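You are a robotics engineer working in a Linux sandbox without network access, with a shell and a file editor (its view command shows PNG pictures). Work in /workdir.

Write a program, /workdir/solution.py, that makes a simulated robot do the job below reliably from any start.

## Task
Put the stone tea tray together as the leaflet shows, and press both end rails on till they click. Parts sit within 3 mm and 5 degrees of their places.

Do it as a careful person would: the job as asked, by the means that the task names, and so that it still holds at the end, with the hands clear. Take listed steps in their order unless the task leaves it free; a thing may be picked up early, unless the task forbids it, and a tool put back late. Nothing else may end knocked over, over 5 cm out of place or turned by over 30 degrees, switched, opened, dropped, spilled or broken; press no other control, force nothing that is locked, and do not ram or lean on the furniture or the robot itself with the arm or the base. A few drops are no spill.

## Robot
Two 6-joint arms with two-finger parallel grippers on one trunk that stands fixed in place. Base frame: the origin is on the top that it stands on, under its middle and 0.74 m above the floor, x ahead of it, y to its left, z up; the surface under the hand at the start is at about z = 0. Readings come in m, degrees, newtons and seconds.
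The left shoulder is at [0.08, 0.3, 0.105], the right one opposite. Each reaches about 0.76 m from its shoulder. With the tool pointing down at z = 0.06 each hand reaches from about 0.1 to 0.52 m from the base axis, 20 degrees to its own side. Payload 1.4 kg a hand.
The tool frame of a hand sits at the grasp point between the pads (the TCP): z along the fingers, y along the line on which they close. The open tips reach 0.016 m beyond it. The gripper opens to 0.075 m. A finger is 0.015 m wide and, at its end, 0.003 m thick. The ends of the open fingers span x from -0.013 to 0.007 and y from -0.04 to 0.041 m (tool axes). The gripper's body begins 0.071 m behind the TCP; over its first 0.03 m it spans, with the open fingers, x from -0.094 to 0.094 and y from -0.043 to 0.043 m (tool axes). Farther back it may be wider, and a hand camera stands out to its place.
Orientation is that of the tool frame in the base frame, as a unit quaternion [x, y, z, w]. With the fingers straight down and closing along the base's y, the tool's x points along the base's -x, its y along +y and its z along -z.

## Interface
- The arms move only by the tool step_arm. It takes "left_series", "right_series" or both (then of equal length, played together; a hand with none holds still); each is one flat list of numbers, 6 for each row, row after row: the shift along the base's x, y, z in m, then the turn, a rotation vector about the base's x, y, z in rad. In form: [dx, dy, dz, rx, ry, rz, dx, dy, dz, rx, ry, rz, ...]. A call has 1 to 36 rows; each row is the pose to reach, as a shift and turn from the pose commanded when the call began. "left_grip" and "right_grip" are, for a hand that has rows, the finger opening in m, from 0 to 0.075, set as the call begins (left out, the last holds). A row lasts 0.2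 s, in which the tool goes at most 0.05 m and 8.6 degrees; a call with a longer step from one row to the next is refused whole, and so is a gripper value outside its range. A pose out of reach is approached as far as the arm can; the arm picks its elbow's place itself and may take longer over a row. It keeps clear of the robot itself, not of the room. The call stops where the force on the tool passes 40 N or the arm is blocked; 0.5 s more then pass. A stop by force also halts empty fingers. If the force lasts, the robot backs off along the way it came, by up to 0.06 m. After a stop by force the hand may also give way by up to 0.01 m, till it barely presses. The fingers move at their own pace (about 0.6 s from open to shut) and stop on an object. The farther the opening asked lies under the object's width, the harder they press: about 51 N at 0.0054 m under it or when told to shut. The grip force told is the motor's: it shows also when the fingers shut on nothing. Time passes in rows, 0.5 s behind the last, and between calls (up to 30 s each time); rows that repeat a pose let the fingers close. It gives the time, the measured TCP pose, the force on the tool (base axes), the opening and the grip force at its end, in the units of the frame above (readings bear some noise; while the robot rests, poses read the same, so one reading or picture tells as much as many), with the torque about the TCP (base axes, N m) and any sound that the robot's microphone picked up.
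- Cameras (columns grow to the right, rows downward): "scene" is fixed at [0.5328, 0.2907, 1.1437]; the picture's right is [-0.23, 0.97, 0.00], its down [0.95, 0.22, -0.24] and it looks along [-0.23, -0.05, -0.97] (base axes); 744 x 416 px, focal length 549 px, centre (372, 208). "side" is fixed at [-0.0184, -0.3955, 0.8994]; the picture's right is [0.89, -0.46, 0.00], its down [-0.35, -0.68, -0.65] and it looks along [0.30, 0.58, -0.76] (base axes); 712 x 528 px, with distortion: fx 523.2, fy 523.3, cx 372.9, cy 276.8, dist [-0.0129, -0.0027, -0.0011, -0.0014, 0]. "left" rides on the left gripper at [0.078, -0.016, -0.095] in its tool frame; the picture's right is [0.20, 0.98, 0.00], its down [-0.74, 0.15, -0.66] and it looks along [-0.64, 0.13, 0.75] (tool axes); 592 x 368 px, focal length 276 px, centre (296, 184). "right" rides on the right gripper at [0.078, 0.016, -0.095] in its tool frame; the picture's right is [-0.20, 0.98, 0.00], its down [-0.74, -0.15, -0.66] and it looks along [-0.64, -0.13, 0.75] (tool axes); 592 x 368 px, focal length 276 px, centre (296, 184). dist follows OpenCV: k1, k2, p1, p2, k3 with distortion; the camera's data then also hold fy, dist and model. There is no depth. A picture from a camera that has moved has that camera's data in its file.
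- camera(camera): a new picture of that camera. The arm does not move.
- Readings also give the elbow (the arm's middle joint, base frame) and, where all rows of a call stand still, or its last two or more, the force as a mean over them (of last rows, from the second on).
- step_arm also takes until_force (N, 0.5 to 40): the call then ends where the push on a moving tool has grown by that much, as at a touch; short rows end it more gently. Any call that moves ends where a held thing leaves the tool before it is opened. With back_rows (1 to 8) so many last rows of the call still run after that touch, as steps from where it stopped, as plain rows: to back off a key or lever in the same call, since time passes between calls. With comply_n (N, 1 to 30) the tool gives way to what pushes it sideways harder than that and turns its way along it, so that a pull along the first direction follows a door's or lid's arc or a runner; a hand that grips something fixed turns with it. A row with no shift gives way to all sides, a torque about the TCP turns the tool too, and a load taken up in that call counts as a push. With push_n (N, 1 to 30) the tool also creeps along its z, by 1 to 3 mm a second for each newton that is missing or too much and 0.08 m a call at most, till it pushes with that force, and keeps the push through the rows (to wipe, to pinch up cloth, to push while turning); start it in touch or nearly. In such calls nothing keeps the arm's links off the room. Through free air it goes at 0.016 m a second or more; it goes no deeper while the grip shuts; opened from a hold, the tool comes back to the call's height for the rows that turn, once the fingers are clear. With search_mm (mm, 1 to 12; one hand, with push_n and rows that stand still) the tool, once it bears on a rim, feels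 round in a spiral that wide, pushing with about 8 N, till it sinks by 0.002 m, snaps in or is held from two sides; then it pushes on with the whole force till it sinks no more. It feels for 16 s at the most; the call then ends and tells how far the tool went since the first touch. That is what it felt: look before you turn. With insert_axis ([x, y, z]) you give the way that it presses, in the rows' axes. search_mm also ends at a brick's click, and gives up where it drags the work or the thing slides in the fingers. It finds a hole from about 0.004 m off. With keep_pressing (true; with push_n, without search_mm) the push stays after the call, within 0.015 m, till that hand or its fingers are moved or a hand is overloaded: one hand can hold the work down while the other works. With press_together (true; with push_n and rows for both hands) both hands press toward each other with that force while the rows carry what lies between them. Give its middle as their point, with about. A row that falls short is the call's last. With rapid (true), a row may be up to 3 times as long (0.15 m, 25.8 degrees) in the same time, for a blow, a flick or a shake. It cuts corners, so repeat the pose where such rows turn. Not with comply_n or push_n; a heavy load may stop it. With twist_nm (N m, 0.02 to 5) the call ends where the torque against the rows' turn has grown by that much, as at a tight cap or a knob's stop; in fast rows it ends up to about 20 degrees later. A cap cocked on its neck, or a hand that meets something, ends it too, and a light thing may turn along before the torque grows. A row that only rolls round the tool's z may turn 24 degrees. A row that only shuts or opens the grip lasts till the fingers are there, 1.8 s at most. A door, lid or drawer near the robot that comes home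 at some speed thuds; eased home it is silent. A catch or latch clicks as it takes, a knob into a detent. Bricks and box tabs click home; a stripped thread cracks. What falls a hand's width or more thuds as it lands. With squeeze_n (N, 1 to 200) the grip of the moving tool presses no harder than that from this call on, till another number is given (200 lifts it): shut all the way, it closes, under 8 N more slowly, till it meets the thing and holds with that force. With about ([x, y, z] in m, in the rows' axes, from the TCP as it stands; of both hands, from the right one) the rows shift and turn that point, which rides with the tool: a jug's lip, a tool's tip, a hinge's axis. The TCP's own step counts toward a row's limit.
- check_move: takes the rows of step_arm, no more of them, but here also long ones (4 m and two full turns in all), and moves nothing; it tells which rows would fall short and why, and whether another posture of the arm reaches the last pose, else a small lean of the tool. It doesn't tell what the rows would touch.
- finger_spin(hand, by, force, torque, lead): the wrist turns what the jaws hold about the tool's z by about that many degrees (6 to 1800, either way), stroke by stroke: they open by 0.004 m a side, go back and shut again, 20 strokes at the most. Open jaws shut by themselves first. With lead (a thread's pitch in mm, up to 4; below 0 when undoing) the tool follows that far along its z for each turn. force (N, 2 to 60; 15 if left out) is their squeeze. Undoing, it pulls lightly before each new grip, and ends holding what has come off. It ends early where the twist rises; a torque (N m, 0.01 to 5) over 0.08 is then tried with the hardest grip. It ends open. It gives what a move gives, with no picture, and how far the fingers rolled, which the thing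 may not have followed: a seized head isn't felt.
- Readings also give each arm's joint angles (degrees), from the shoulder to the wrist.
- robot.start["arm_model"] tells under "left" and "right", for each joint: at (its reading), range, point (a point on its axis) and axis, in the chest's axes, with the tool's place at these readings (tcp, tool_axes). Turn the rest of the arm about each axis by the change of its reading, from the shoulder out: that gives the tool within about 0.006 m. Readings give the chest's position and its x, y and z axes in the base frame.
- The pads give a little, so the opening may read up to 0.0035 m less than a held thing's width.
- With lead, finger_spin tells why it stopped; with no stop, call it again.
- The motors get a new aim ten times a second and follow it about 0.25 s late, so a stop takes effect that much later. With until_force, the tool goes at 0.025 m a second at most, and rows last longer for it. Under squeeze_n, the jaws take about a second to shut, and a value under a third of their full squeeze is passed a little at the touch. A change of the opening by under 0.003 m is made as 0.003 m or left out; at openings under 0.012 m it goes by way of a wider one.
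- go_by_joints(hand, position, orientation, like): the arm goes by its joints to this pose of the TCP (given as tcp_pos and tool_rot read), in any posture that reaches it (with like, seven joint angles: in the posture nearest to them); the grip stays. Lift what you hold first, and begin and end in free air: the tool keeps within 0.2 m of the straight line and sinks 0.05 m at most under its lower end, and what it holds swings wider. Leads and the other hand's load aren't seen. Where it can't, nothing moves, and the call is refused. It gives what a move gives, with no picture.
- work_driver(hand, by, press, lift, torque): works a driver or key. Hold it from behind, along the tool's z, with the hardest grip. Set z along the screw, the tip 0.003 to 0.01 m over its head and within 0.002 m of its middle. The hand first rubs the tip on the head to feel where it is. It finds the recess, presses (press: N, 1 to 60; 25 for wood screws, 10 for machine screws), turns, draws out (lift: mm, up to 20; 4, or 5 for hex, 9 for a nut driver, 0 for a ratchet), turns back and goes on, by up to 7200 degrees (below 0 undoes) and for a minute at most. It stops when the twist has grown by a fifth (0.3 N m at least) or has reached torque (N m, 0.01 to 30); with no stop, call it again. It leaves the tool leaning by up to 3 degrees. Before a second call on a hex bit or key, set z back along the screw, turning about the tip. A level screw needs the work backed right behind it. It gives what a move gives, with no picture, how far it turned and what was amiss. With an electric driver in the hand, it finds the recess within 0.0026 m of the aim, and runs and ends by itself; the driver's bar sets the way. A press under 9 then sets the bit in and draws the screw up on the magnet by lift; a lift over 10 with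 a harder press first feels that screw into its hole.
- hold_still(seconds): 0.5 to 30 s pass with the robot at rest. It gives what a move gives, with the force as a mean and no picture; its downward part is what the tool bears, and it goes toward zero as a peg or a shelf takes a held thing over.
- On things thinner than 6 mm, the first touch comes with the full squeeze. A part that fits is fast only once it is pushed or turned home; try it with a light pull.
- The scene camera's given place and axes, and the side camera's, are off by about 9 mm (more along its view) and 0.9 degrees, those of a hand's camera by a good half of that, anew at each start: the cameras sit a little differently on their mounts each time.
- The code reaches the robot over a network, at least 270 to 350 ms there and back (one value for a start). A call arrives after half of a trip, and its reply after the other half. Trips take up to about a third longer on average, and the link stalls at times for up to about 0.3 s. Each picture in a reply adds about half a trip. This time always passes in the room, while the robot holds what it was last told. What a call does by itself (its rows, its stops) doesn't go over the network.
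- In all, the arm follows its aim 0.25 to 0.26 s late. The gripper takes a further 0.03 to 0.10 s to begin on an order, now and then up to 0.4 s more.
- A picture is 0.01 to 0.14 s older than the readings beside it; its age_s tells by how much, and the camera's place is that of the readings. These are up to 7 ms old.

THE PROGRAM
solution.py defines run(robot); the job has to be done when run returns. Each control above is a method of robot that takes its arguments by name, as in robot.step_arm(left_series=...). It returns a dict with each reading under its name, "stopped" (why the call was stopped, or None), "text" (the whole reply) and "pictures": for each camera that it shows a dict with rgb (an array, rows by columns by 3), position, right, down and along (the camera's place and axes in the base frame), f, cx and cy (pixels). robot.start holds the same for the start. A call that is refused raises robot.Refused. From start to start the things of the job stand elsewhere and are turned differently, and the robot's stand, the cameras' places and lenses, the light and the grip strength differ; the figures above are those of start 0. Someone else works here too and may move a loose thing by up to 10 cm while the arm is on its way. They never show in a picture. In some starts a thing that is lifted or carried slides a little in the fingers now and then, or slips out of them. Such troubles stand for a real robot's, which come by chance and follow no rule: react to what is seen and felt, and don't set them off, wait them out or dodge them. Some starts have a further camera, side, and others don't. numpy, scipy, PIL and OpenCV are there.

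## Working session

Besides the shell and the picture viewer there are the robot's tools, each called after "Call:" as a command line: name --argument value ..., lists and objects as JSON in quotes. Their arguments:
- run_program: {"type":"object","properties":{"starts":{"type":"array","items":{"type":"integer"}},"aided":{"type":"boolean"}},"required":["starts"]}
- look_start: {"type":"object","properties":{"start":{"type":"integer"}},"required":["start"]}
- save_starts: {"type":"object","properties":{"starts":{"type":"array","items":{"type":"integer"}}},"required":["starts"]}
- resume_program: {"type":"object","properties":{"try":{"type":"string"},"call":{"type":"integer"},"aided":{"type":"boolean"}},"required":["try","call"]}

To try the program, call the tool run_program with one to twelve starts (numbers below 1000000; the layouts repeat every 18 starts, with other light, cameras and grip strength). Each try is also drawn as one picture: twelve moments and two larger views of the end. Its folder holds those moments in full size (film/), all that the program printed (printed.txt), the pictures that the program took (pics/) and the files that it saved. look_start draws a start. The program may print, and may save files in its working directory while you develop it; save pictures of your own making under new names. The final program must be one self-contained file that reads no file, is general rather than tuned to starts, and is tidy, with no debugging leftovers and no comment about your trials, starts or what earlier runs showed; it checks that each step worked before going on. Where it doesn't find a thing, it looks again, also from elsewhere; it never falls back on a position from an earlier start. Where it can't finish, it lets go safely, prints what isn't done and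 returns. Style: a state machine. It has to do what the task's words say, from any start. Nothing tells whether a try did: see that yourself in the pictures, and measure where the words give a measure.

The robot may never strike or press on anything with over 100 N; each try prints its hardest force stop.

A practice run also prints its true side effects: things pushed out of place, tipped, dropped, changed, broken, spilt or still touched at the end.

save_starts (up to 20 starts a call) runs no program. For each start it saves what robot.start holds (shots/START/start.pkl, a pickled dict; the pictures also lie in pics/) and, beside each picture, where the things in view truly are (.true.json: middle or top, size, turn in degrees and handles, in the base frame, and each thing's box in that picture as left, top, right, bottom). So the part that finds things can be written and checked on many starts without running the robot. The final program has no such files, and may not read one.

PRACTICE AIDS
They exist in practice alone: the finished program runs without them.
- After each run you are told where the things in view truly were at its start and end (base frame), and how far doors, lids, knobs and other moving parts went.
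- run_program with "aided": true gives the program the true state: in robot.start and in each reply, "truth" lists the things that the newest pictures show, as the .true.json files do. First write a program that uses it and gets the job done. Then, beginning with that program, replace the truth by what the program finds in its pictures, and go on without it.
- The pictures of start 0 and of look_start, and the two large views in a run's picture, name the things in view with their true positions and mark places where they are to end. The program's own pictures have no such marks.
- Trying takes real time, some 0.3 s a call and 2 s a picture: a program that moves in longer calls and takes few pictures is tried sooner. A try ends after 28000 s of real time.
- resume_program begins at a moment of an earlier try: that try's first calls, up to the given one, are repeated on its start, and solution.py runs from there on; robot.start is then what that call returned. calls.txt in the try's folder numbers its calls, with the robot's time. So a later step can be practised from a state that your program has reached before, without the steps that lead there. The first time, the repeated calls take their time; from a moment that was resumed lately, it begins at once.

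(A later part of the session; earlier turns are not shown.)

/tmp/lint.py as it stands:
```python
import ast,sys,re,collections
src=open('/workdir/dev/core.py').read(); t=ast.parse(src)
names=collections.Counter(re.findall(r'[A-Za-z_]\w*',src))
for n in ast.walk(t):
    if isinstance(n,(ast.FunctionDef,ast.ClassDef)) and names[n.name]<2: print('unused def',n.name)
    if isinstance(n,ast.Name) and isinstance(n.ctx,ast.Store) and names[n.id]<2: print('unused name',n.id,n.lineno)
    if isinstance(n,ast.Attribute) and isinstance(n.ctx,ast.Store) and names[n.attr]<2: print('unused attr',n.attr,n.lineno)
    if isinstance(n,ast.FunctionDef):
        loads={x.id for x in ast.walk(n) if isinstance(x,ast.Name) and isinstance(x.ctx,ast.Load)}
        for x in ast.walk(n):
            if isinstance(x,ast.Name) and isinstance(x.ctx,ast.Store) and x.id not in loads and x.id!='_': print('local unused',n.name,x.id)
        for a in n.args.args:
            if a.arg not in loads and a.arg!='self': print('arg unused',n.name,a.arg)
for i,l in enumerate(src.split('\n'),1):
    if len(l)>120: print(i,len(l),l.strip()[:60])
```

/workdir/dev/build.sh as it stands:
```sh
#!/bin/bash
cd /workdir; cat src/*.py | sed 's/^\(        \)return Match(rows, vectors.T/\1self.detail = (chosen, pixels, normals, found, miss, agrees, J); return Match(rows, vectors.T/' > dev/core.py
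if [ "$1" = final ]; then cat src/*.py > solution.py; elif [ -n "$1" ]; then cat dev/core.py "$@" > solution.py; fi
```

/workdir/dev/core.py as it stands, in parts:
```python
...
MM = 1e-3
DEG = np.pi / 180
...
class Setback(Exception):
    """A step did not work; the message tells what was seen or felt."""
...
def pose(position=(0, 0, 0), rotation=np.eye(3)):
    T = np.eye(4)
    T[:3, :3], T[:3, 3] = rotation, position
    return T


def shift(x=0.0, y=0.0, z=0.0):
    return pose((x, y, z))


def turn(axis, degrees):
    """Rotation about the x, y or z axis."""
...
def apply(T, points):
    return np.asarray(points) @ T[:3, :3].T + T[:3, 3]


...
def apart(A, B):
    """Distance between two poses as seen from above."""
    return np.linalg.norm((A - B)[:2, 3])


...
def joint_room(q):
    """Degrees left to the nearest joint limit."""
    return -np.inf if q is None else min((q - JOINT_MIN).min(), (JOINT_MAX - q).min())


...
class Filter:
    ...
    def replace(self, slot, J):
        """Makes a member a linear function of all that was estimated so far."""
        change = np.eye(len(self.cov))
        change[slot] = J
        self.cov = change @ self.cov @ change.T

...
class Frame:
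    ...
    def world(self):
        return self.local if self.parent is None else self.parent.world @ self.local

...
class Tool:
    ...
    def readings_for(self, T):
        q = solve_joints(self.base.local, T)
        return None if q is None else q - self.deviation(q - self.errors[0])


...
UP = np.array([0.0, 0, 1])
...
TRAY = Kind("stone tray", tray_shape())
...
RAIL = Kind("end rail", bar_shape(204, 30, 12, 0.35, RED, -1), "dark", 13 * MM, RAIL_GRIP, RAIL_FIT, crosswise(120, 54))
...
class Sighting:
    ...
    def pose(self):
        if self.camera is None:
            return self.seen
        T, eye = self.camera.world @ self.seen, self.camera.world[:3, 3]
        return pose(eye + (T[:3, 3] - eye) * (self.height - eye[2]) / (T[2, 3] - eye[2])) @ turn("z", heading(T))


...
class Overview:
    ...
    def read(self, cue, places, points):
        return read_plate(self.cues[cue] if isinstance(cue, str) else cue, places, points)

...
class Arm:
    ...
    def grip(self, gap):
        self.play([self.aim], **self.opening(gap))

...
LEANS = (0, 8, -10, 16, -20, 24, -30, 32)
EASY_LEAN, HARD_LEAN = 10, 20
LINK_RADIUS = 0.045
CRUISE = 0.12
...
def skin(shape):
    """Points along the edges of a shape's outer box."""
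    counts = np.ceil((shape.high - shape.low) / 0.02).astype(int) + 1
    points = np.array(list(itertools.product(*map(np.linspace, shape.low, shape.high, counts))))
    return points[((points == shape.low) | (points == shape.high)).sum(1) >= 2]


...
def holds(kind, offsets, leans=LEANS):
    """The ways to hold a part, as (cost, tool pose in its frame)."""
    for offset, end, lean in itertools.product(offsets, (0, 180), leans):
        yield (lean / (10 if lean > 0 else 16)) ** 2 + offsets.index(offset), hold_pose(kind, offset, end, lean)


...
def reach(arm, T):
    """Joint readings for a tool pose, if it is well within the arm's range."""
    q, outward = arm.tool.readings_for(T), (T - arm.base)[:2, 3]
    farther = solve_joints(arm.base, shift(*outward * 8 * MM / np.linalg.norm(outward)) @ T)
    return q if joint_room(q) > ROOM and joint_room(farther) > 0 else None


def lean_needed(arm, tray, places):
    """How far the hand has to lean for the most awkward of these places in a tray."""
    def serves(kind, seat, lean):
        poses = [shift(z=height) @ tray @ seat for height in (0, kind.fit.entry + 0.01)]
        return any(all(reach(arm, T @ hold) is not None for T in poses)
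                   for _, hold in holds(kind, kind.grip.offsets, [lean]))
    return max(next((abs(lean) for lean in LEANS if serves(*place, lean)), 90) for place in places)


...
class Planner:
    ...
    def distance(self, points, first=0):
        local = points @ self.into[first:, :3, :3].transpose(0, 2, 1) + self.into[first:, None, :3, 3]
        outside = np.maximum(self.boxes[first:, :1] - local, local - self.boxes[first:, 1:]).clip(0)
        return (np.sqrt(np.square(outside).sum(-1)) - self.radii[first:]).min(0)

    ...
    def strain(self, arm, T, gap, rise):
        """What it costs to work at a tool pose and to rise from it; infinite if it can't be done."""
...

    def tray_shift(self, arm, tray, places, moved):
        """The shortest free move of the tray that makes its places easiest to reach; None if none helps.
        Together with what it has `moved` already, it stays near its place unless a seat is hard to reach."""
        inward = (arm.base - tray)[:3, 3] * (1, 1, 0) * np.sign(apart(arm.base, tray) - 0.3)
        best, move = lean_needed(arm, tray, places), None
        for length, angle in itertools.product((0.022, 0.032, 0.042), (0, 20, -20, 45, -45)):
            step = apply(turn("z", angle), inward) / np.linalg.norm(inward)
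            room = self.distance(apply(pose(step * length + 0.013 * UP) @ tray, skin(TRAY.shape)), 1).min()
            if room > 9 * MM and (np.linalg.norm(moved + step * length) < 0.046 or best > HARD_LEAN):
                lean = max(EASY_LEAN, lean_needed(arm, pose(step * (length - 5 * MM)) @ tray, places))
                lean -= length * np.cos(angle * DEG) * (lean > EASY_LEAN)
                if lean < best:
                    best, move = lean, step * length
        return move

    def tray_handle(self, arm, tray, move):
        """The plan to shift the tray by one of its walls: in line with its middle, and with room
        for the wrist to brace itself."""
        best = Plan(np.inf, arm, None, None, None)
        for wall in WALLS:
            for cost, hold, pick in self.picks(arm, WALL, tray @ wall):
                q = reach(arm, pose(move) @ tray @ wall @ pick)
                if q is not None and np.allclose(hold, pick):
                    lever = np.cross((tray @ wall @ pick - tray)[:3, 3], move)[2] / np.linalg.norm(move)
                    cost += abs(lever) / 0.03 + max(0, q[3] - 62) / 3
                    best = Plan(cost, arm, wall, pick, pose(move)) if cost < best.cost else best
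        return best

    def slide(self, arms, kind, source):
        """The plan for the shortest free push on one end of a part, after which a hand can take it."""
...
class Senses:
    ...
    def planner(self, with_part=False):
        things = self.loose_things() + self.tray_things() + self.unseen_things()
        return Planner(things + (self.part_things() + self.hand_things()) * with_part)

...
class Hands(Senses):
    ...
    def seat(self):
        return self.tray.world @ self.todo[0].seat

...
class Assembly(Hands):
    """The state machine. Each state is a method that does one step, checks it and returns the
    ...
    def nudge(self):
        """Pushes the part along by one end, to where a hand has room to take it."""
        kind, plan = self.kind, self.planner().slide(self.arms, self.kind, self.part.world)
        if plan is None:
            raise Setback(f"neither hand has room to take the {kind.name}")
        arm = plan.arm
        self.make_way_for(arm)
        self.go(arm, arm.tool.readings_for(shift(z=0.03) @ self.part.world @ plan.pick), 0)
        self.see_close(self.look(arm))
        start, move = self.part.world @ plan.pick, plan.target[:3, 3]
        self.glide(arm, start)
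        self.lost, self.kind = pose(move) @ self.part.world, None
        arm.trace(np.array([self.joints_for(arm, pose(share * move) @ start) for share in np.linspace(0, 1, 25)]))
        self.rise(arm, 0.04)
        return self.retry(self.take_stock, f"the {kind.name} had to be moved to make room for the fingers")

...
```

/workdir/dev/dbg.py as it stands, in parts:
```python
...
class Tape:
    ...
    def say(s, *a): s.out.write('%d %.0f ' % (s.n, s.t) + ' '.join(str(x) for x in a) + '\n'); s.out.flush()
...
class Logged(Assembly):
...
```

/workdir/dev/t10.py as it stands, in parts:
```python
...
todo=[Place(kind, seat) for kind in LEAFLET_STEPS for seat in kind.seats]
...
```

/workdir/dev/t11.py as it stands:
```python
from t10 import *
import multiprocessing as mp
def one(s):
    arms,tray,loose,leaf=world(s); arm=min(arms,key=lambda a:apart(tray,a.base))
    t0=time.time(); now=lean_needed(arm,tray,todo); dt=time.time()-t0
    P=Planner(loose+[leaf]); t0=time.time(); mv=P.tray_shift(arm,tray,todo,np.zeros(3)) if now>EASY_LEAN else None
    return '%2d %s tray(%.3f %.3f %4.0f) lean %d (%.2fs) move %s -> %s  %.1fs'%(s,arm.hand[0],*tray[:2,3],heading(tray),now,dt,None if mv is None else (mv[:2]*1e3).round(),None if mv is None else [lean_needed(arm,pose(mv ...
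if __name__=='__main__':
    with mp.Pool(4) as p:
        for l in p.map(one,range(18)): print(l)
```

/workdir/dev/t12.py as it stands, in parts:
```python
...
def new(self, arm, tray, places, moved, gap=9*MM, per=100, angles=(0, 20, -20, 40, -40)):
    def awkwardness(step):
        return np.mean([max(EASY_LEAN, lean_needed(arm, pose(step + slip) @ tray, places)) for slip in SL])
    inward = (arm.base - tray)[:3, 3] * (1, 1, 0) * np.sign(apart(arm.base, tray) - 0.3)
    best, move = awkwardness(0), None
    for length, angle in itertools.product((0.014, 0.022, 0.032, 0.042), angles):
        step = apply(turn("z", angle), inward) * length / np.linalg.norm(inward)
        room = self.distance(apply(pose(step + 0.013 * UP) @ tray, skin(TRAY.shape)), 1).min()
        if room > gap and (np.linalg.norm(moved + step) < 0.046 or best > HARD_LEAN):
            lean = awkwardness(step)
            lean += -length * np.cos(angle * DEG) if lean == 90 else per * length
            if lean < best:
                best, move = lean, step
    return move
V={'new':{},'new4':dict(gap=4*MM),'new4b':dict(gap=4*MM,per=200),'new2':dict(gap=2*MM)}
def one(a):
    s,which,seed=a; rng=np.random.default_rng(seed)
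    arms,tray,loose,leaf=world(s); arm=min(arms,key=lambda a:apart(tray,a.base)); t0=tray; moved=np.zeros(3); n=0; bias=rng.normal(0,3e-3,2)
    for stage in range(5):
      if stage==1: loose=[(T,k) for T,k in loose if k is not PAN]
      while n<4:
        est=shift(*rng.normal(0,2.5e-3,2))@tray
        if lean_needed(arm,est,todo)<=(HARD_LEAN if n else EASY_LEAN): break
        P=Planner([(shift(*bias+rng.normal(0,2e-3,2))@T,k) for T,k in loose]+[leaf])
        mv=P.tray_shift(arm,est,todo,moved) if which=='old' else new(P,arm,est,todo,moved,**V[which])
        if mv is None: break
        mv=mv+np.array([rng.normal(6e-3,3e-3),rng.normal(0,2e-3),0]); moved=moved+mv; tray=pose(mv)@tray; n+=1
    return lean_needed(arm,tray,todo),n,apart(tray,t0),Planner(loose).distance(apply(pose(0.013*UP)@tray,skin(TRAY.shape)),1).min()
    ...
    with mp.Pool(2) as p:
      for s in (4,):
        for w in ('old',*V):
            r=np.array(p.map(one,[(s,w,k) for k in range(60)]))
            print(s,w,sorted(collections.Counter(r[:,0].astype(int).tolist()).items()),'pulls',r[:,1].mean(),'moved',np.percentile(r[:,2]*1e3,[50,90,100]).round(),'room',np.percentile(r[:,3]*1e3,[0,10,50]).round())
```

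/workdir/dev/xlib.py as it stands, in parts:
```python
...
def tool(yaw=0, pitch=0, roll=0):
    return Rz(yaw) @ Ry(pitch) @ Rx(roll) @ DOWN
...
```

```bash
cd /workdir; head -50 runs/049_start202/log.txt | cut -c1-220
```

```text
0 0 TAKE_STOCK
1 0     stone tray OK q0.79/0.7/302 [-1.1  0.6 -1.7  0.2  0.4 -0.7] 
1 0    survey leaflet end (159,86,82|83) rail(235,174,91|112) rail(229,-68,89|107)
1 0 CHOOSE
1 0 CALIBRATE
5 1584     stone tray FAIL q0.40/0.5/224 [-0.  0.  0.  0. -0.  0.] 
7 1592     stone tray OK q0.66/0.3/144 [-8.8 26.4  3.9  4.7  3.3 -2.9] 
10 1604     stone tray OK q0.62/0.3/165 [ 4.4 -3.5  3.9 -0.6 -1.  -0.2] 
13 1615     stone tray FAIL q0.48/0.1/260 [-0.  0.  0. -0. -0.  0.] 
15 1622     stone tray FAIL q0.48/0.1/251 [ 0.  0. -0. -0.  0.  0.] 
15 1622 SETBACK the left hand's camera doesn't find the tray
15 1622 RECOVER
15 1622 TAKE_STOCK
18 1635     stone tray OK q0.76/0.5/229 q0.70/0.5/229 q0.69/0.5/229 [-0.1  0.2  0.1  0.1  0.   0. ] 
18 1635    survey leaflet end (167,83,82|82) rail(243,174,91|111) rail(237,-70,90|109)
18 1635 CHOOSE
18 1635 CALIBRATE
21 1646     stone tray FAIL q0.38/0.3/189 [ 0.  0.  0.  0. -0. -0.] 
23 1653     stone tray OK q0.68/0.3/122 [-1.5  0.1 -1.4  0.   0.3  0.1] 
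26 1665     stone tray OK q0.58/0.3/109 [ 0.   1.2  0.3  0.2  0.  -0. ] 
28 1673     stone tray FAIL q0.47/0.1/258 [0. 0. 0. 0. 0. 0.] 
30 1680     stone tray FAIL q0.49/0.1/251 [ 0.  0. -0.  0. -0.  0.] 
30 1680 SETBACK the left hand's camera doesn't find the tray
30 1680 RECOVER
30 1680 TAKE_STOCK
33 1693     stone tray OK q0.76/0.5/229 q0.69/0.5/229 q0.69/0.5/229 [-0.1  0.1 -0.1  0.1  0.   0. ] 
33 1693    survey leaflet end (167,83,82|84) rail(243,174,91|111) rail(237,-70,90|110)
33 1693 CHOOSE
33 1693 CALIBRATE
36 1704     stone tray FAIL q0.35/0.2/190 [ 0. -0. -0. -0. -0. -0.] 
38 1711     stone tray OK q0.67/0.3/121 [-0.2 -0.  -0.3  0.  -0.   0.1] 
41 1723     stone tray OK q0.62/0.2/128 [ 0.4 -0.1  0.1 -0.  -0.1 -0.1] 
43 1732     stone tray FAIL q0.46/0.1/257 [ 0.  0.  0. -0. -0.  0.] 
45 1738     stone tray FAIL q0.46/0.1/251 [ 0.  0. -0.  0.  0.  0.] 
45 1738 SETBACK the left hand's camera doesn't find the tray
45 1738 RECOVER
45 1738 TAKE_STOCK
50 1755     stone tray OK q0.75/0.5/229 q0.70/0.5/229 q0.69/0.5/229 [-0.1  0.1 -0.1  0.1  0.   0. ] 
50 1755    survey leaflet end (167,83,82|84) rail(237,-74,89|113) rail(243,171,91|110)
50 1755 CHOOSE
50 1755 CALIBRATE
53 1768     stone tray FAIL q0.39/0.2/189 [ 0.  0.  0.  0.  0. -0.] 
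55 1775     stone tray OK q0.67/0.3/119 [ 0.  -0.2  0.1  0.  -0.  -0. ] 
58 1787     stone tray FAIL q0.60/0.2/128 [ 0.  0. -0. -0. -0. -0.] 
60 1796     stone tray FAIL q0.46/0.1/259 [ 0.  0.  0. -0. -0. -0.] 
60 1796 SETBACK the left hand's camera doesn't find the tray
60 1796 RECOVER
```

```bash
cd /workdir; python3 - <<'E'
import re
s=open('dev/t12.py').read()
s=s.replace("if room > gap and (np.linalg.norm(moved + step) < 0.046 or best > HARD_LEAN):","if room > gap if best > HARD_LEAN else room > 9*MM and np.linalg.norm(moved + step) < 0.046:")
s=s.replace("V={'new':{},'new4':dict(gap=4*MM),'new4b':dict(gap=4*MM,per=200),'new2':dict(gap=2*MM)}","V={'new3':dict(gap=3*MM),'new3b':dict(gap=3*MM,per=250),'new3c':dict(gap=3*MM,angles=(0,15,-15,30,-30))}")
s=s.replace("s,which,seed=a;","s,which,seed,out=a;").replace("arm=min(arms,key=lambda a:apart(tray,a.base)); t0=tray;","arm=min(arms,key=lambda a:apart(tray,a.base)); tray=shift(out)@tray; loose=[(shift(out)@T,k) for T,k in loose]; t0=tray;")
s=s.replace("for s in (4,):","for s,out in ((4,0),(4,.012),(4,.02)):").replace("[(s,w,k) for k in range(60)]","[(s,w,k,out) for k in range(24)]").replace("print(s,w,","print(s,out,w,")
open('dev/t12.py','w').write(s)
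E
time python3 dev/t12.py
```

```text
4 0 old [(20, 19), (30, 5)] pulls 1.6666666666666667 moved [ 34.  54. 103.] room [ 4.  9. 13.]
4 0 new3 [(20, 24)] pulls 1.625 moved [28. 40. 52.] room [3. 5. 7.]
4 0 new3b [(20, 24)] pulls 1.5 moved [28. 36. 40.] room [3. 5. 8.]
4 0 new3c [(20, 24)] pulls 1.2916666666666667 moved [27. 31. 37.] room [3. 5. 9.]
4 0.012 old [(20, 2), (30, 19), (90, 3)] pulls 1.7916666666666667 moved [35. 67. 76.] room [ 2.  7. 12.]
4 0.012 new3 [(20, 11), (30, 13)] pulls 2.25 moved [37. 46. 54.] room [0. 1. 5.]
4 0.012 new3b [(20, 11), (30, 13)] pulls 2.3333333333333335 moved [37. 45. 54.] room [0. 1. 5.]
4 0.012 new3c [(20, 12), (30, 12)] pulls 1.8333333333333333 moved [34. 40. 54.] room [0. 2. 5.]
4 0.02 old [(30, 9), (90, 15)] pulls 1.7916666666666667 moved [35. 68. 80.] room [ 2.  7. 12.]
4 0.02 new3 [(30, 21), (90, 3)] pulls 2.2916666666666665 moved [40. 50. 60.] room [1. 3. 5.]
4 0.02 new3b [(30, 21), (90, 3)] pulls 2.2916666666666665 moved [40. 50. 60.] room [1. 3. 5.]
4 0.02 new3c [(30, 22), (90, 2)] pulls 2.0 moved [36. 43. 54.] room [0. 1. 5.]
real	1m34.140s
user	3m1.723s
sys	0m0.195s
```

```bash
cd /workdir; cat /tmp/ed.py; python3 - <<'E'
exec(open('/tmp/ed.py').read())
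import glob
f=glob.glob('/workdir/src/f_plan*')[0]; s=open(f).read()
a=s.index('    def tray_shift('); b=s.index('    def tray_handle(')
s=s[:a]+'''    def tray_shift(self, arm, tray, places, moved):
        """The free move of the tray that makes its places easiest to reach, also if it ends a little off;
        None if none helps. Unless a seat is hard to reach, the tray keeps well clear of other things and,
        with what it has `moved` already, near its place."""
        def mean_lean(step):
            return np.mean([max(EASY_LEAN, lean_needed(arm, pose(step + off) @ tray, places)) for off in PULL_ERRORS])

        inward = (arm.base - tray)[:3, 3] * (1, 1, 0) * np.sign(apart(arm.base, tray) - 0.3)
        best, move = mean_lean(0), None
        for length, angle in itertools.product((0.014, 0.022, 0.032, 0.042), (0, 15, -15, 30, -30)):
            step = apply(turn("z", angle), inward) * length / np.linalg.norm(inward)
            room = self.distance(apply(pose(step + 0.013 * UP) @ tray, skin(TRAY.shape)), 1).min()
            if room > 3 * MM and (best > HARD_LEAN or room > 9 * MM and np.linalg.norm(moved + step) < 0.046):
                lean = mean_lean(step)
                lean += -length * np.cos(angle * DEG) if lean == OUT_OF_REACH else length / 0.01
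                if lean < best:
                    best, move = lean, step
        return move

'''+s[b:]
s=s.replace("EASY_LEAN, HARD_LEAN = 10, 20\n","EASY_LEAN, HARD_LEAN, OUT_OF_REACH = 10, 20, 90\nPULL_ERRORS = np.array([(7, 0, 0), (-7, 0, 0), (0, 7, 0), (0, -7, 0)]) * MM\n")
s=s.replace("if serves(*place, lean)), 90) for place in places)","if serves(*place, lean)), OUT_OF_REACH) for place in places)")
open(f,'w').write(s)
f=glob.glob('/workdir/src/h_job*')[0]; s=open(f).read()
old='''        kind, plan = self.kind, self.planner().slide(self.arms, self.kind, self.part.world)
        if plan is None:
'''
new='''        if lean_needed(self.fitter, self.tray.world, self.todo[:1]) == OUT_OF_REACH:
            raise Setback(f"the seat of the {self.kind.name} is out of reach")
        kind, plan = self.kind, self.planner().slide(self.arms, self.kind, self.part.world)
        if plan is None:
'''
assert old in s; s=s.replace(old,new); open(f,'w').write(s)
E
diff -r src /tmp/src_047; dev/build.sh; python3 dev/t11.py | grep -v "lean 0"; python3 /tmp/lint.py
```

```text
def _p(f): return '/workdir/src/'+(f if f.endswith('.py') else f+'.py')
def sub(f,a,b,c=1):
    s=open(_p(f)).read(); assert a in s,(f,a); open(_p(f),'w').write(s.replace(a,b,c))
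def between(f,a,b,new):
    s=open(_p(f)).read(); i=s.index(a); j=s.index(b,i) if b else len(s); open(_p(f),'w').write(s[:i]+new+s[j:])
diff -r src/f_plan.py /tmp/src_047/f_plan.py
19,20c19
< EASY_LEAN, HARD_LEAN, OUT_OF_REACH = 10, 20, 90
< PULL_ERRORS = np.array([(7, 0, 0), (-7, 0, 0), (0, 7, 0), (0, -7, 0)]) * MM
---
> EASY_LEAN, HARD_LEAN = 10, 20
82c81
<     return max(next((abs(lean) for lean in LEANS if serves(*place, lean)), OUT_OF_REACH) for place in places)
---
>     return max(next((abs(lean) for lean in LEANS if serves(*place, lean)), 90) for place in places)
235,240c234,235
<         """The free move of the tray that makes its places easiest to reach, also if it ends a little off;
<         None if none helps. Unless a seat is hard to reach, the tray keeps well clear of other things and,
<         with what it has `moved` already, near its place."""
<         def mean_lean(step):
<             return np.mean([max(EASY_LEAN, lean_needed(arm, pose(step + off) @ tray, places)) for off in PULL_ERRORS])
< 
---
>         """The shortest free move of the tray that makes its places easiest to reach; None if none helps.
>         Together with what it has `moved` already, it stays near its place unless a seat is hard to reach."""
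242,248c237,243
<         best, move = mean_lean(0), None
<         for length, angle in itertools.product((0.014, 0.022, 0.032, 0.042), (0, 15, -15, 30, -30)):
<             step = apply(turn("z", angle), inward) * length / np.linalg.norm(inward)
<             room = self.distance(apply(pose(step + 0.013 * UP) @ tray, skin(TRAY.shape)), 1).min()
<             if room > 3 * MM and (best > HARD_LEAN or room > 9 * MM and np.linalg.norm(moved + step) < 0.046):
<                 lean = mean_lean(step)
<                 lean += -length * np.cos(angle * DEG) if lean == OUT_OF_REACH else length / 0.01
---
>         best, move = lean_needed(arm, tray, places), None
>         for length, angle in itertools.product((0.022, 0.032, 0.042), (0, 20, -20, 45, -45)):
>             step = apply(turn("z", angle), inward) / np.linalg.norm(inward)
>             room = self.distance(apply(pose(step * length + 0.013 * UP) @ tray, skin(TRAY.shape)), 1).min()
>             if room > 9 * MM and (np.linalg.norm(moved + step * length) < 0.046 or best > HARD_LEAN):
>                 lean = max(EASY_LEAN, lean_needed(arm, pose(step * (length - 5 * MM)) @ tray, places))
>                 lean -= length * np.cos(angle * DEG) * (lean > EASY_LEAN)
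250c245
<                     best, move = lean, step
---
>                     best, move = lean, step * length
diff -r src/h_job.py /tmp/src_047/h_job.py
399,400d398
<         if lean_needed(self.fitter, self.tray.world, self.todo[:1]) == OUT_OF_REACH:
<             raise Setback(f"the seat of the {self.kind.name} is out of reach")
 4 l tray(0.408 0.098   -8) lean 90 (0.01s) move [-23.  23.] -> [30, 20, 20]  0.5s
 6 r tray(0.409 -0.203    5) lean 20 (0.02s) move [-21.  -6.] -> [20, 10, 10]  0.7s
unused attr detail 747
747 171 self.detail = (chosen, pixels, normals, found, miss, agrees,
```

```bash
cd /workdir; cat > /tmp/why2.py <<'E'

_pp = Assembly.plan_pull
def _plan_pull(s):
    p = _pp(s); s.robot.say('   pull? tray', (s.tray.world[:2,3]*1e3).round(), 'lean', lean_needed(s.fitter, s.tray.world, s.todo), None if p is None else (p.cost, None if p.target is None else (p.target[:2,3]*1e3).round())); return p
Logged.plan_pull = _plan_pull
def _why(s):
    k, P, arm = s.kind, s.planner(), s.fitter
    s.robot.say('WHY seat', (s.seat[:3,3]*1e3).round(), 'errors', arm.tool.errors[0], 'base', (arm.tool.base.local[:3,3]*1e3).round(1))
    s.robot.say('  things', [(kk.name, (T[:3,3]*1e3).round()) for T, kk in P.things])
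    for c, h in holds(k, k.grip.offsets):
        for t in (s.seat, s.seat @ turn('z', 180)):
            T = t @ h; q = arm.tool.readings_for(T)
            if q is not None and joint_room(q) > -1:
                s.robot.say('   ', (T[:3,3]*1e3).round(), 'lean %.0f' % (np.arccos(min(1,-h[2,2]))/DEG), q.round(1), 'room %.1f' % joint_room(q), reach(arm, T) is not None, reach(arm, shift(z=s.headroom) @ T) is not None, P.strain(arm, T, k.grip.width, s.headroom))
_po = Logged.put_off
def _put_off(s):
    if s.kind is RAIL: _why(s)
    return _po(s)
_put_off.__name__ = 'put_off'; Logged.put_off = _put_off
E
dev/build.sh dev/dbg.py /tmp/why2.py; python3 -c "import solution"
```

```text
(no output)
```

Call:
run_program --starts '[220,238,256,274,222,240]'

```text
start 220: the program ran to its end; ended at 1707 s after 690 calls; force stops 0; side effects: none; picture: runs/050_start220/film.png
truly, at the start (base frame, m): stone tea tray middle [0.408, 0.098, 0.027], turned -8.0 degrees; drip pan middle [0.386, 0.345, 0.01], turned 4.0 degrees; notched bearer middle [0.392, 0.468, 0.01], turned -86.0 degrees; notched bearer middle [0.328, 0.538, 0.01], turned 109.0 degrees; pale slat middle [0.397, -0.147, 0.007], turned -4.0 degrees; dark slat middle [0.366, -0.244, 0.007], turned -5.0 degrees; pale slat middle [0.399, -0.061, 0.007], turned -4.0 degrees; pale slat middle [0.397, -0.448, 0.007], turned 152.0 degrees; pale slat middle [0.392, -0.195, 0.007], turned 1.0 degrees; dark slat middle [0.443, -0.296, 0.007], turned -1.0 degrees; pale slat middle [0.451, -0.354, 0.007], turned 2.0 degrees; end rail middle [0.22, 0.189, 0.015], turned 2.0 degrees; end rail middle [0.145, 0.123, 0.012], turned 172.0 degrees; rail block middle [0.22, 0.189, 0.007], turned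 -88.0 degrees; rail block middle [0.215, -0.055, 0.007], turned -90.0 degrees; tea tray leaflet middle [0.684, 0.065, 0.133], turned -91.0 degrees
truly, at the end (base frame, m): stone tea tray middle [0.362, 0.117, 0.027], turned -8.0 degrees; drip pan middle [0.362, 0.117, 0.018], turned -8.0 degrees; notched bearer middle [0.292, 0.127, 0.04], turned 172.0 degrees; notched bearer middle [0.431, 0.108, 0.04], turned -8.0 degrees; pale slat middle [0.358, 0.093, 0.048], turned 172.0 degrees; dark slat middle [0.354, 0.069, 0.048], turned 172.0 degrees; pale slat middle [0.351, 0.044, 0.048], turned -8.0 degrees; pale slat middle [0.371, 0.193, 0.048], turned -8.0 degrees; pale slat middle [0.361, 0.118, 0.048], turned 172.0 degrees; dark slat middle [0.368, 0.168, 0.048], turned 172.0 degrees; pale slat middle [0.365, 0.142, 0.048], turned 172.0 degrees; end rail middle [0.243, 0.134, 0.055], turned 172.0 degrees; end rail middle [0.481, 0.101, 0.055], turned -8.0 degrees
Setback: the right arm was stopped: stopped in row 8 (right hand): the held thing left the tool; the commanded pose is now the measured one.
Setback: the end rail is not in sight.
The tea tray is put together.

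start 238: the program ran to its end; ended at 2069 s after 806 calls; force stops 0; side effects: none; picture: runs/050_start238/film.png
truly, at the start (base frame, m): stone tea tray middle [0.408, 0.098, 0.027], turned -8.0 degrees; drip pan middle [0.386, 0.345, 0.01], turned 4.0 degrees; notched bearer middle [0.392, 0.468, 0.01], turned -86.0 degrees; notched bearer middle [0.328, 0.538, 0.01], turned 109.0 degrees; pale slat middle [0.397, -0.147, 0.007], turned -4.0 degrees; dark slat middle [0.366, -0.244, 0.007], turned -5.0 degrees; pale slat middle [0.399, -0.061, 0.007], turned -4.0 degrees; pale slat middle [0.397, -0.448, 0.007], turned 152.0 degrees; pale slat middle [0.392, -0.195, 0.007], turned 1.0 degrees; dark slat middle [0.443, -0.296, 0.007], turned -1.0 degrees; pale slat middle [0.451, -0.354, 0.007], turned 2.0 degrees; end rail middle [0.22, 0.189, 0.015], turned 2.0 degrees; end rail middle [0.145, 0.123, 0.012], turned 172.0 degrees; rail block middle [0.22, 0.189, 0.007], turned -88.0 degrees; rail block middle [0.215, -0.055, 0.007], turned -90.0 degrees; tea tray leaflet middle [0.684, 0.065, 0.133], turned -91.0 degrees
truly, at the end (base frame, m): stone tea tray middle [0.365, 0.129, 0.027], turned -7.0 degrees; drip pan middle [0.367, 0.127, 0.018], turned -7.0 degrees; notched bearer middle [0.296, 0.138, 0.04], turned 173.0 degrees; notched bearer middle [0.435, 0.12, 0.04], turned 173.0 degrees; pale slat middle [0.362, 0.104, 0.048], turned 173.0 degrees; dark slat middle [0.359, 0.079, 0.048], turned 173.0 degrees; pale slat middle [0.356, 0.054, 0.048], turned -7.0 degrees; pale slat middle [0.376, 0.203, 0.048], turned -7.0 degrees; pale slat middle [0.365, 0.129, 0.048], turned 173.0 degrees; dark slat middle [0.371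, 0.179, 0.048], turned 173.0 degrees; pale slat middle [0.369, 0.153, 0.048], turned 173.0 degrees; end rail middle [0.246, 0.144, 0.055], turned 173.0 degrees; end rail middle [0.484, 0.113, 0.055], turned -8.0 degrees
Setback: the pale slat is not under the hand.
Setback: the left arm was stopped: stopped in row 6 (left hand): the held thing left the tool; the commanded pose is now the measured one.
Setback: the hand stays 6 mm from its place at the end rail.
Setback: the right arm has no clear way.
Setback: the right arm was stopped: stopped in row 8 (right hand): the held thing left the tool; the commanded pose is now the measured one.
Setback: the end rail is not in sight.
The tea tray is put together.

start 256: the program ran to its end; ended at 1483 s after 597 calls; force stops 0; side effects: none; picture: runs/050_start256/film.png
truly, at the start (base frame, m): stone tea tray middle [0.408, 0.098, 0.027], turned -8.0 degrees; drip pan middle [0.386, 0.345, 0.01], turned 4.0 degrees; notched bearer middle [0.392, 0.468, 0.01], turned -86.0 degrees; notched bearer middle [0.328, 0.538, 0.01], turned 109.0 degrees; pale slat middle [0.397, -0.147, 0.007], turned -4.0 degrees; dark slat middle [0.366, -0.244, 0.007], turned -5.0 degrees; pale slat middle [0.399, -0.061, 0.007], turned -4.0 degrees; pale slat middle [0.397, -0.448, 0.007], turned 152.0 degrees; pale slat middle [0.392, -0.195, 0.007], turned 1.0 degrees; dark slat middle [0.443, -0.296, 0.007], turned -1.0 degrees; pale slat middle [0.451, -0.354, 0.007], turned 2.0 degrees; end rail middle [0.22, 0.189, 0.015], turned 2.0 degrees; end rail middle [0.145, 0.123, 0.012], turned 172.0 degrees; rail block middle [0.22, 0.189, 0.007], turned -88.0 degrees; rail block middle [0.215, -0.055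, 0.007], turned -90.0 degrees; tea tray leaflet middle [0.684, 0.065, 0.133], turned -91.0 degrees
truly, at the end (base frame, m): stone tea tray middle [0.387, 0.111, 0.027], turned -9.0 degrees; drip pan middle [0.386, 0.111, 0.018], turned -9.0 degrees; notched bearer middle [0.317, 0.121, 0.04], turned 171.0 degrees; notched bearer middle [0.456, 0.1, 0.04], turned 171.0 degrees; pale slat middle [0.383, 0.086, 0.048], turned 171.0 degrees; dark slat middle [0.378, 0.062, 0.048], turned 171.0 degrees; pale slat middle [0.374, 0.037, 0.048], turned -9.0 degrees; pale slat middle [0.399, 0.185, 0.048], turned -9.0 degrees; pale slat middle [0.387, 0.11, 0.048], turned 171.0 degrees; dark slat middle [0.394, 0.16, 0.048], turned 171.0 degrees; pale slat middle [0.39, 0.135, 0.048], turned 171.0 degrees; end rail middle [0.268, 0.13, 0.055], turned -9.0 degrees; end rail middle [0.505, 0.092, 0.055], turned -9.0 degrees
Setback: the bearer stays 26 mm above its seat.
The tea tray is put together.

start 274: the program ran to its end; ended at 1570 s after 659 calls; force stops 0; side effects: none; picture: runs/050_start274/film.png
truly, at the start (base frame, m): stone tea tray middle [0.408, 0.098, 0.027], turned -8.0 degrees; drip pan middle [0.386, 0.345, 0.01], turned 4.0 degrees; notched bearer middle [0.392, 0.468, 0.01], turned -86.0 degrees; notched bearer middle [0.328, 0.538, 0.01], turned 109.0 degrees; pale slat middle [0.397, -0.147, 0.007], turned -4.0 degrees; dark slat middle [0.366, -0.244, 0.007], turned -5.0 degrees; pale slat middle [0.399, -0.061, 0.007], turned -4.0 degrees; pale slat middle [0.397, -0.448, 0.007], turned 152.0 degrees; pale slat middle [0.392, -0.195, 0.007], turned 1.0 degrees; dark slat middle [0.443, -0.296, 0.007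], turned -1.0 degrees; pale slat middle [0.451, -0.354, 0.007], turned 2.0 degrees; end rail middle [0.22, 0.189, 0.015], turned 2.0 degrees; end rail middle [0.145, 0.123, 0.012], turned 172.0 degrees; rail block middle [0.22, 0.189, 0.007], turned -88.0 degrees; rail block middle [0.215, -0.055, 0.007], turned -90.0 degrees; tea tray leaflet middle [0.684, 0.065, 0.133], turned -91.0 degrees
truly, at the end (base frame, m): stone tea tray middle [0.387, 0.111, 0.027], turned -9.0 degrees; drip pan middle [0.386, 0.111, 0.018], turned -9.0 degrees; notched bearer middle [0.317, 0.123, 0.04], turned 171.0 degrees; notched bearer middle [0.456, 0.101, 0.04], turned 171.0 degrees; pale slat middle [0.382, 0.087, 0.048], turned 171.0 degrees; dark slat middle [0.378, 0.063, 0.048], turned 171.0 degrees; pale slat middle [0.375, 0.038, 0.048], turned -9.0 degrees; pale slat middle [0.398, 0.186, 0.048], turned -9.0 degrees; pale slat middle [0.387, 0.111, 0.048], turned 171.0 degrees; dark slat middle [0.395, 0.161, 0.048], turned 171.0 degrees; pale slat middle [0.391, 0.136, 0.048], turned 171.0 degrees; end rail middle [0.505, 0.092, 0.055], turned -9.0 degrees; end rail middle [0.268, 0.13, 0.055], turned 171.0 degrees
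Setback: the end rail lies 10 mm off its seat.
Setback: the end rail stays 14 mm above its seat.
The tea tray is put together.

start 222: the program ran to its end; ended at 1180 s after 551 calls; force stops 0; side effects: none; picture: runs/050_start222/film.png
truly, at the start (base frame, m): stone tea tray middle [0.409, -0.203, 0.027], turned 5.0 degrees; drip pan middle [0.395, 0.036, 0.01], turned -2.0 degrees; notched bearer middle [0.502, 0.263, 0.01], turned -79.0 degrees; notched bearer middle [0.338, 0.192, 0.01], turned -87.0 degrees; pale slat middle [0.423, -0.582, 0.007], turned 2.0 degrees; dark slat middle [0.371, -0.536, 0.007], turned -4.0 degrees; pale slat middle [0.355, -0.402, 0.007], turned 31.0 degrees; pale slat middle [0.47, -0.712, 0.007], turned -25.0 degrees; pale slat middle [0.386, -0.498, 0.007], turned 0.0 degrees; dark slat middle [0.148, -0.608, 0.007], turned 107.0 degrees; pale slat middle [0.343, -0.623, 0.007], turned 1.0 degrees; end rail middle [0.162, -0.115, 0.015], turned 15.0 degrees; end rail middle [0.182, -0.367, 0.015], turned -8.0 degrees; rail block middle [0.182, -0.367, 0.007], turned -98.0 degrees
truly, at the end (base frame, m): stone tea tray middle [0.382, -0.206, 0.027], turned 5.0 degrees; drip pan middle [0.382, -0.205, 0.018], turned 5.0 degrees; notched bearer middle [0.312, -0.212, 0.04], turned -175.0 degrees; notched bearer middle [0.452, -0.199, 0.04], turned -175.0 degrees; pale slat middle [0.38, -0.18, 0.048], turned 6.0 degrees; dark slat middle [0.376, -0.156, 0.048], turned 5.0 degrees; pale slat middle [0.389, -0.28, 0.048], turned 6.0 degrees; pale slat middle [0.374, -0.131, 0.048], turned 6.0 degrees; pale slat middle [0.384, -0.23, 0.048], turned 6.0 degrees; dark slat middle [0.386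, -0.255, 0.048], turned -175.0 degrees; pale slat middle [0.382, -0.205, 0.048], turned 5.0 degrees; end rail middle [0.262, -0.217, 0.055], turned 5.0 degrees; end rail middle [0.501, -0.194, 0.055], turned 5.0 degrees
Setback: the right arm was stopped: stopped in row 7 (right hand): the held thing left the tool; the commanded pose is now the measured one.
The tea tray is put together.

start 240: the program ran to its end; ended at 1164 s after 545 calls; force stops 0; side effects: none; picture: runs/050_start240/film.png
truly, at the start (base frame, m): stone tea tray middle [0.409, -0.203, 0.027], turned 5.0 degrees; drip pan middle [0.395, 0.036, 0.01], turned -2.0 degrees; notched bearer middle [0.502, 0.263, 0.01], turned -79.0 degrees; notched bearer middle [0.338, 0.192, 0.01], turned -87.0 degrees; pale slat middle [0.423, -0.582, 0.007], turned 2.0 degrees; dark slat middle [0.371, -0.536, 0.007], turned -4.0 degrees; pale slat middle [0.355, -0.402, 0.007], turned 31.0 degrees; pale slat middle [0.47, -0.712, 0.007], turned -25.0 degrees; pale slat middle [0.386, -0.498, 0.007], turned 0.0 degrees; dark slat middle [0.148, -0.608, 0.007], turned 107.0 degrees; pale slat middle [0.343, -0.623, 0.007], turned 1.0 degrees; end rail middle [0.162, -0.115, 0.015], turned 15.0 degrees; end rail middle [0.182, -0.367, 0.015], turned -8.0 degrees; rail block middle [0.182, -0.367, 0.007], turned -98.0 degrees
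truly, at the end (base frame, m): stone tea tray middle [0.381, -0.205, 0.027], turned 6.0 degrees; drip pan middle [0.382, -0.206, 0.018], turned 6.0 degrees; notched bearer middle [0.311, -0.212, 0.04], turned -174.0 degrees; notched bearer middle [0.451, -0.198, 0.04], turned -174.0 degrees; pale slat middle [0.378, -0.18, 0.048], turned 6.0 degrees; dark slat middle [0.376, -0.155, 0.048], turned 6.0 degrees; pale slat middle [0.389, -0.279, 0.048], turned 6.0 degrees; pale slat middle [0.374, -0.13, 0.048], turned 5.0 degrees; pale slat middle [0.385, -0.229, 0.048], turned 6.0 degrees; dark slat middle [0.386, -0.254, 0.048], turned -174.0 degrees; pale slat middle [0.382, -0.205, 0.048], turned 6.0 degrees; end rail middle [0.262, -0.217, 0.055], turned 6.0 degrees; end rail middle [0.501, -0.193, 0.055], turned -174.0 degrees
The tea tray is put together.
```

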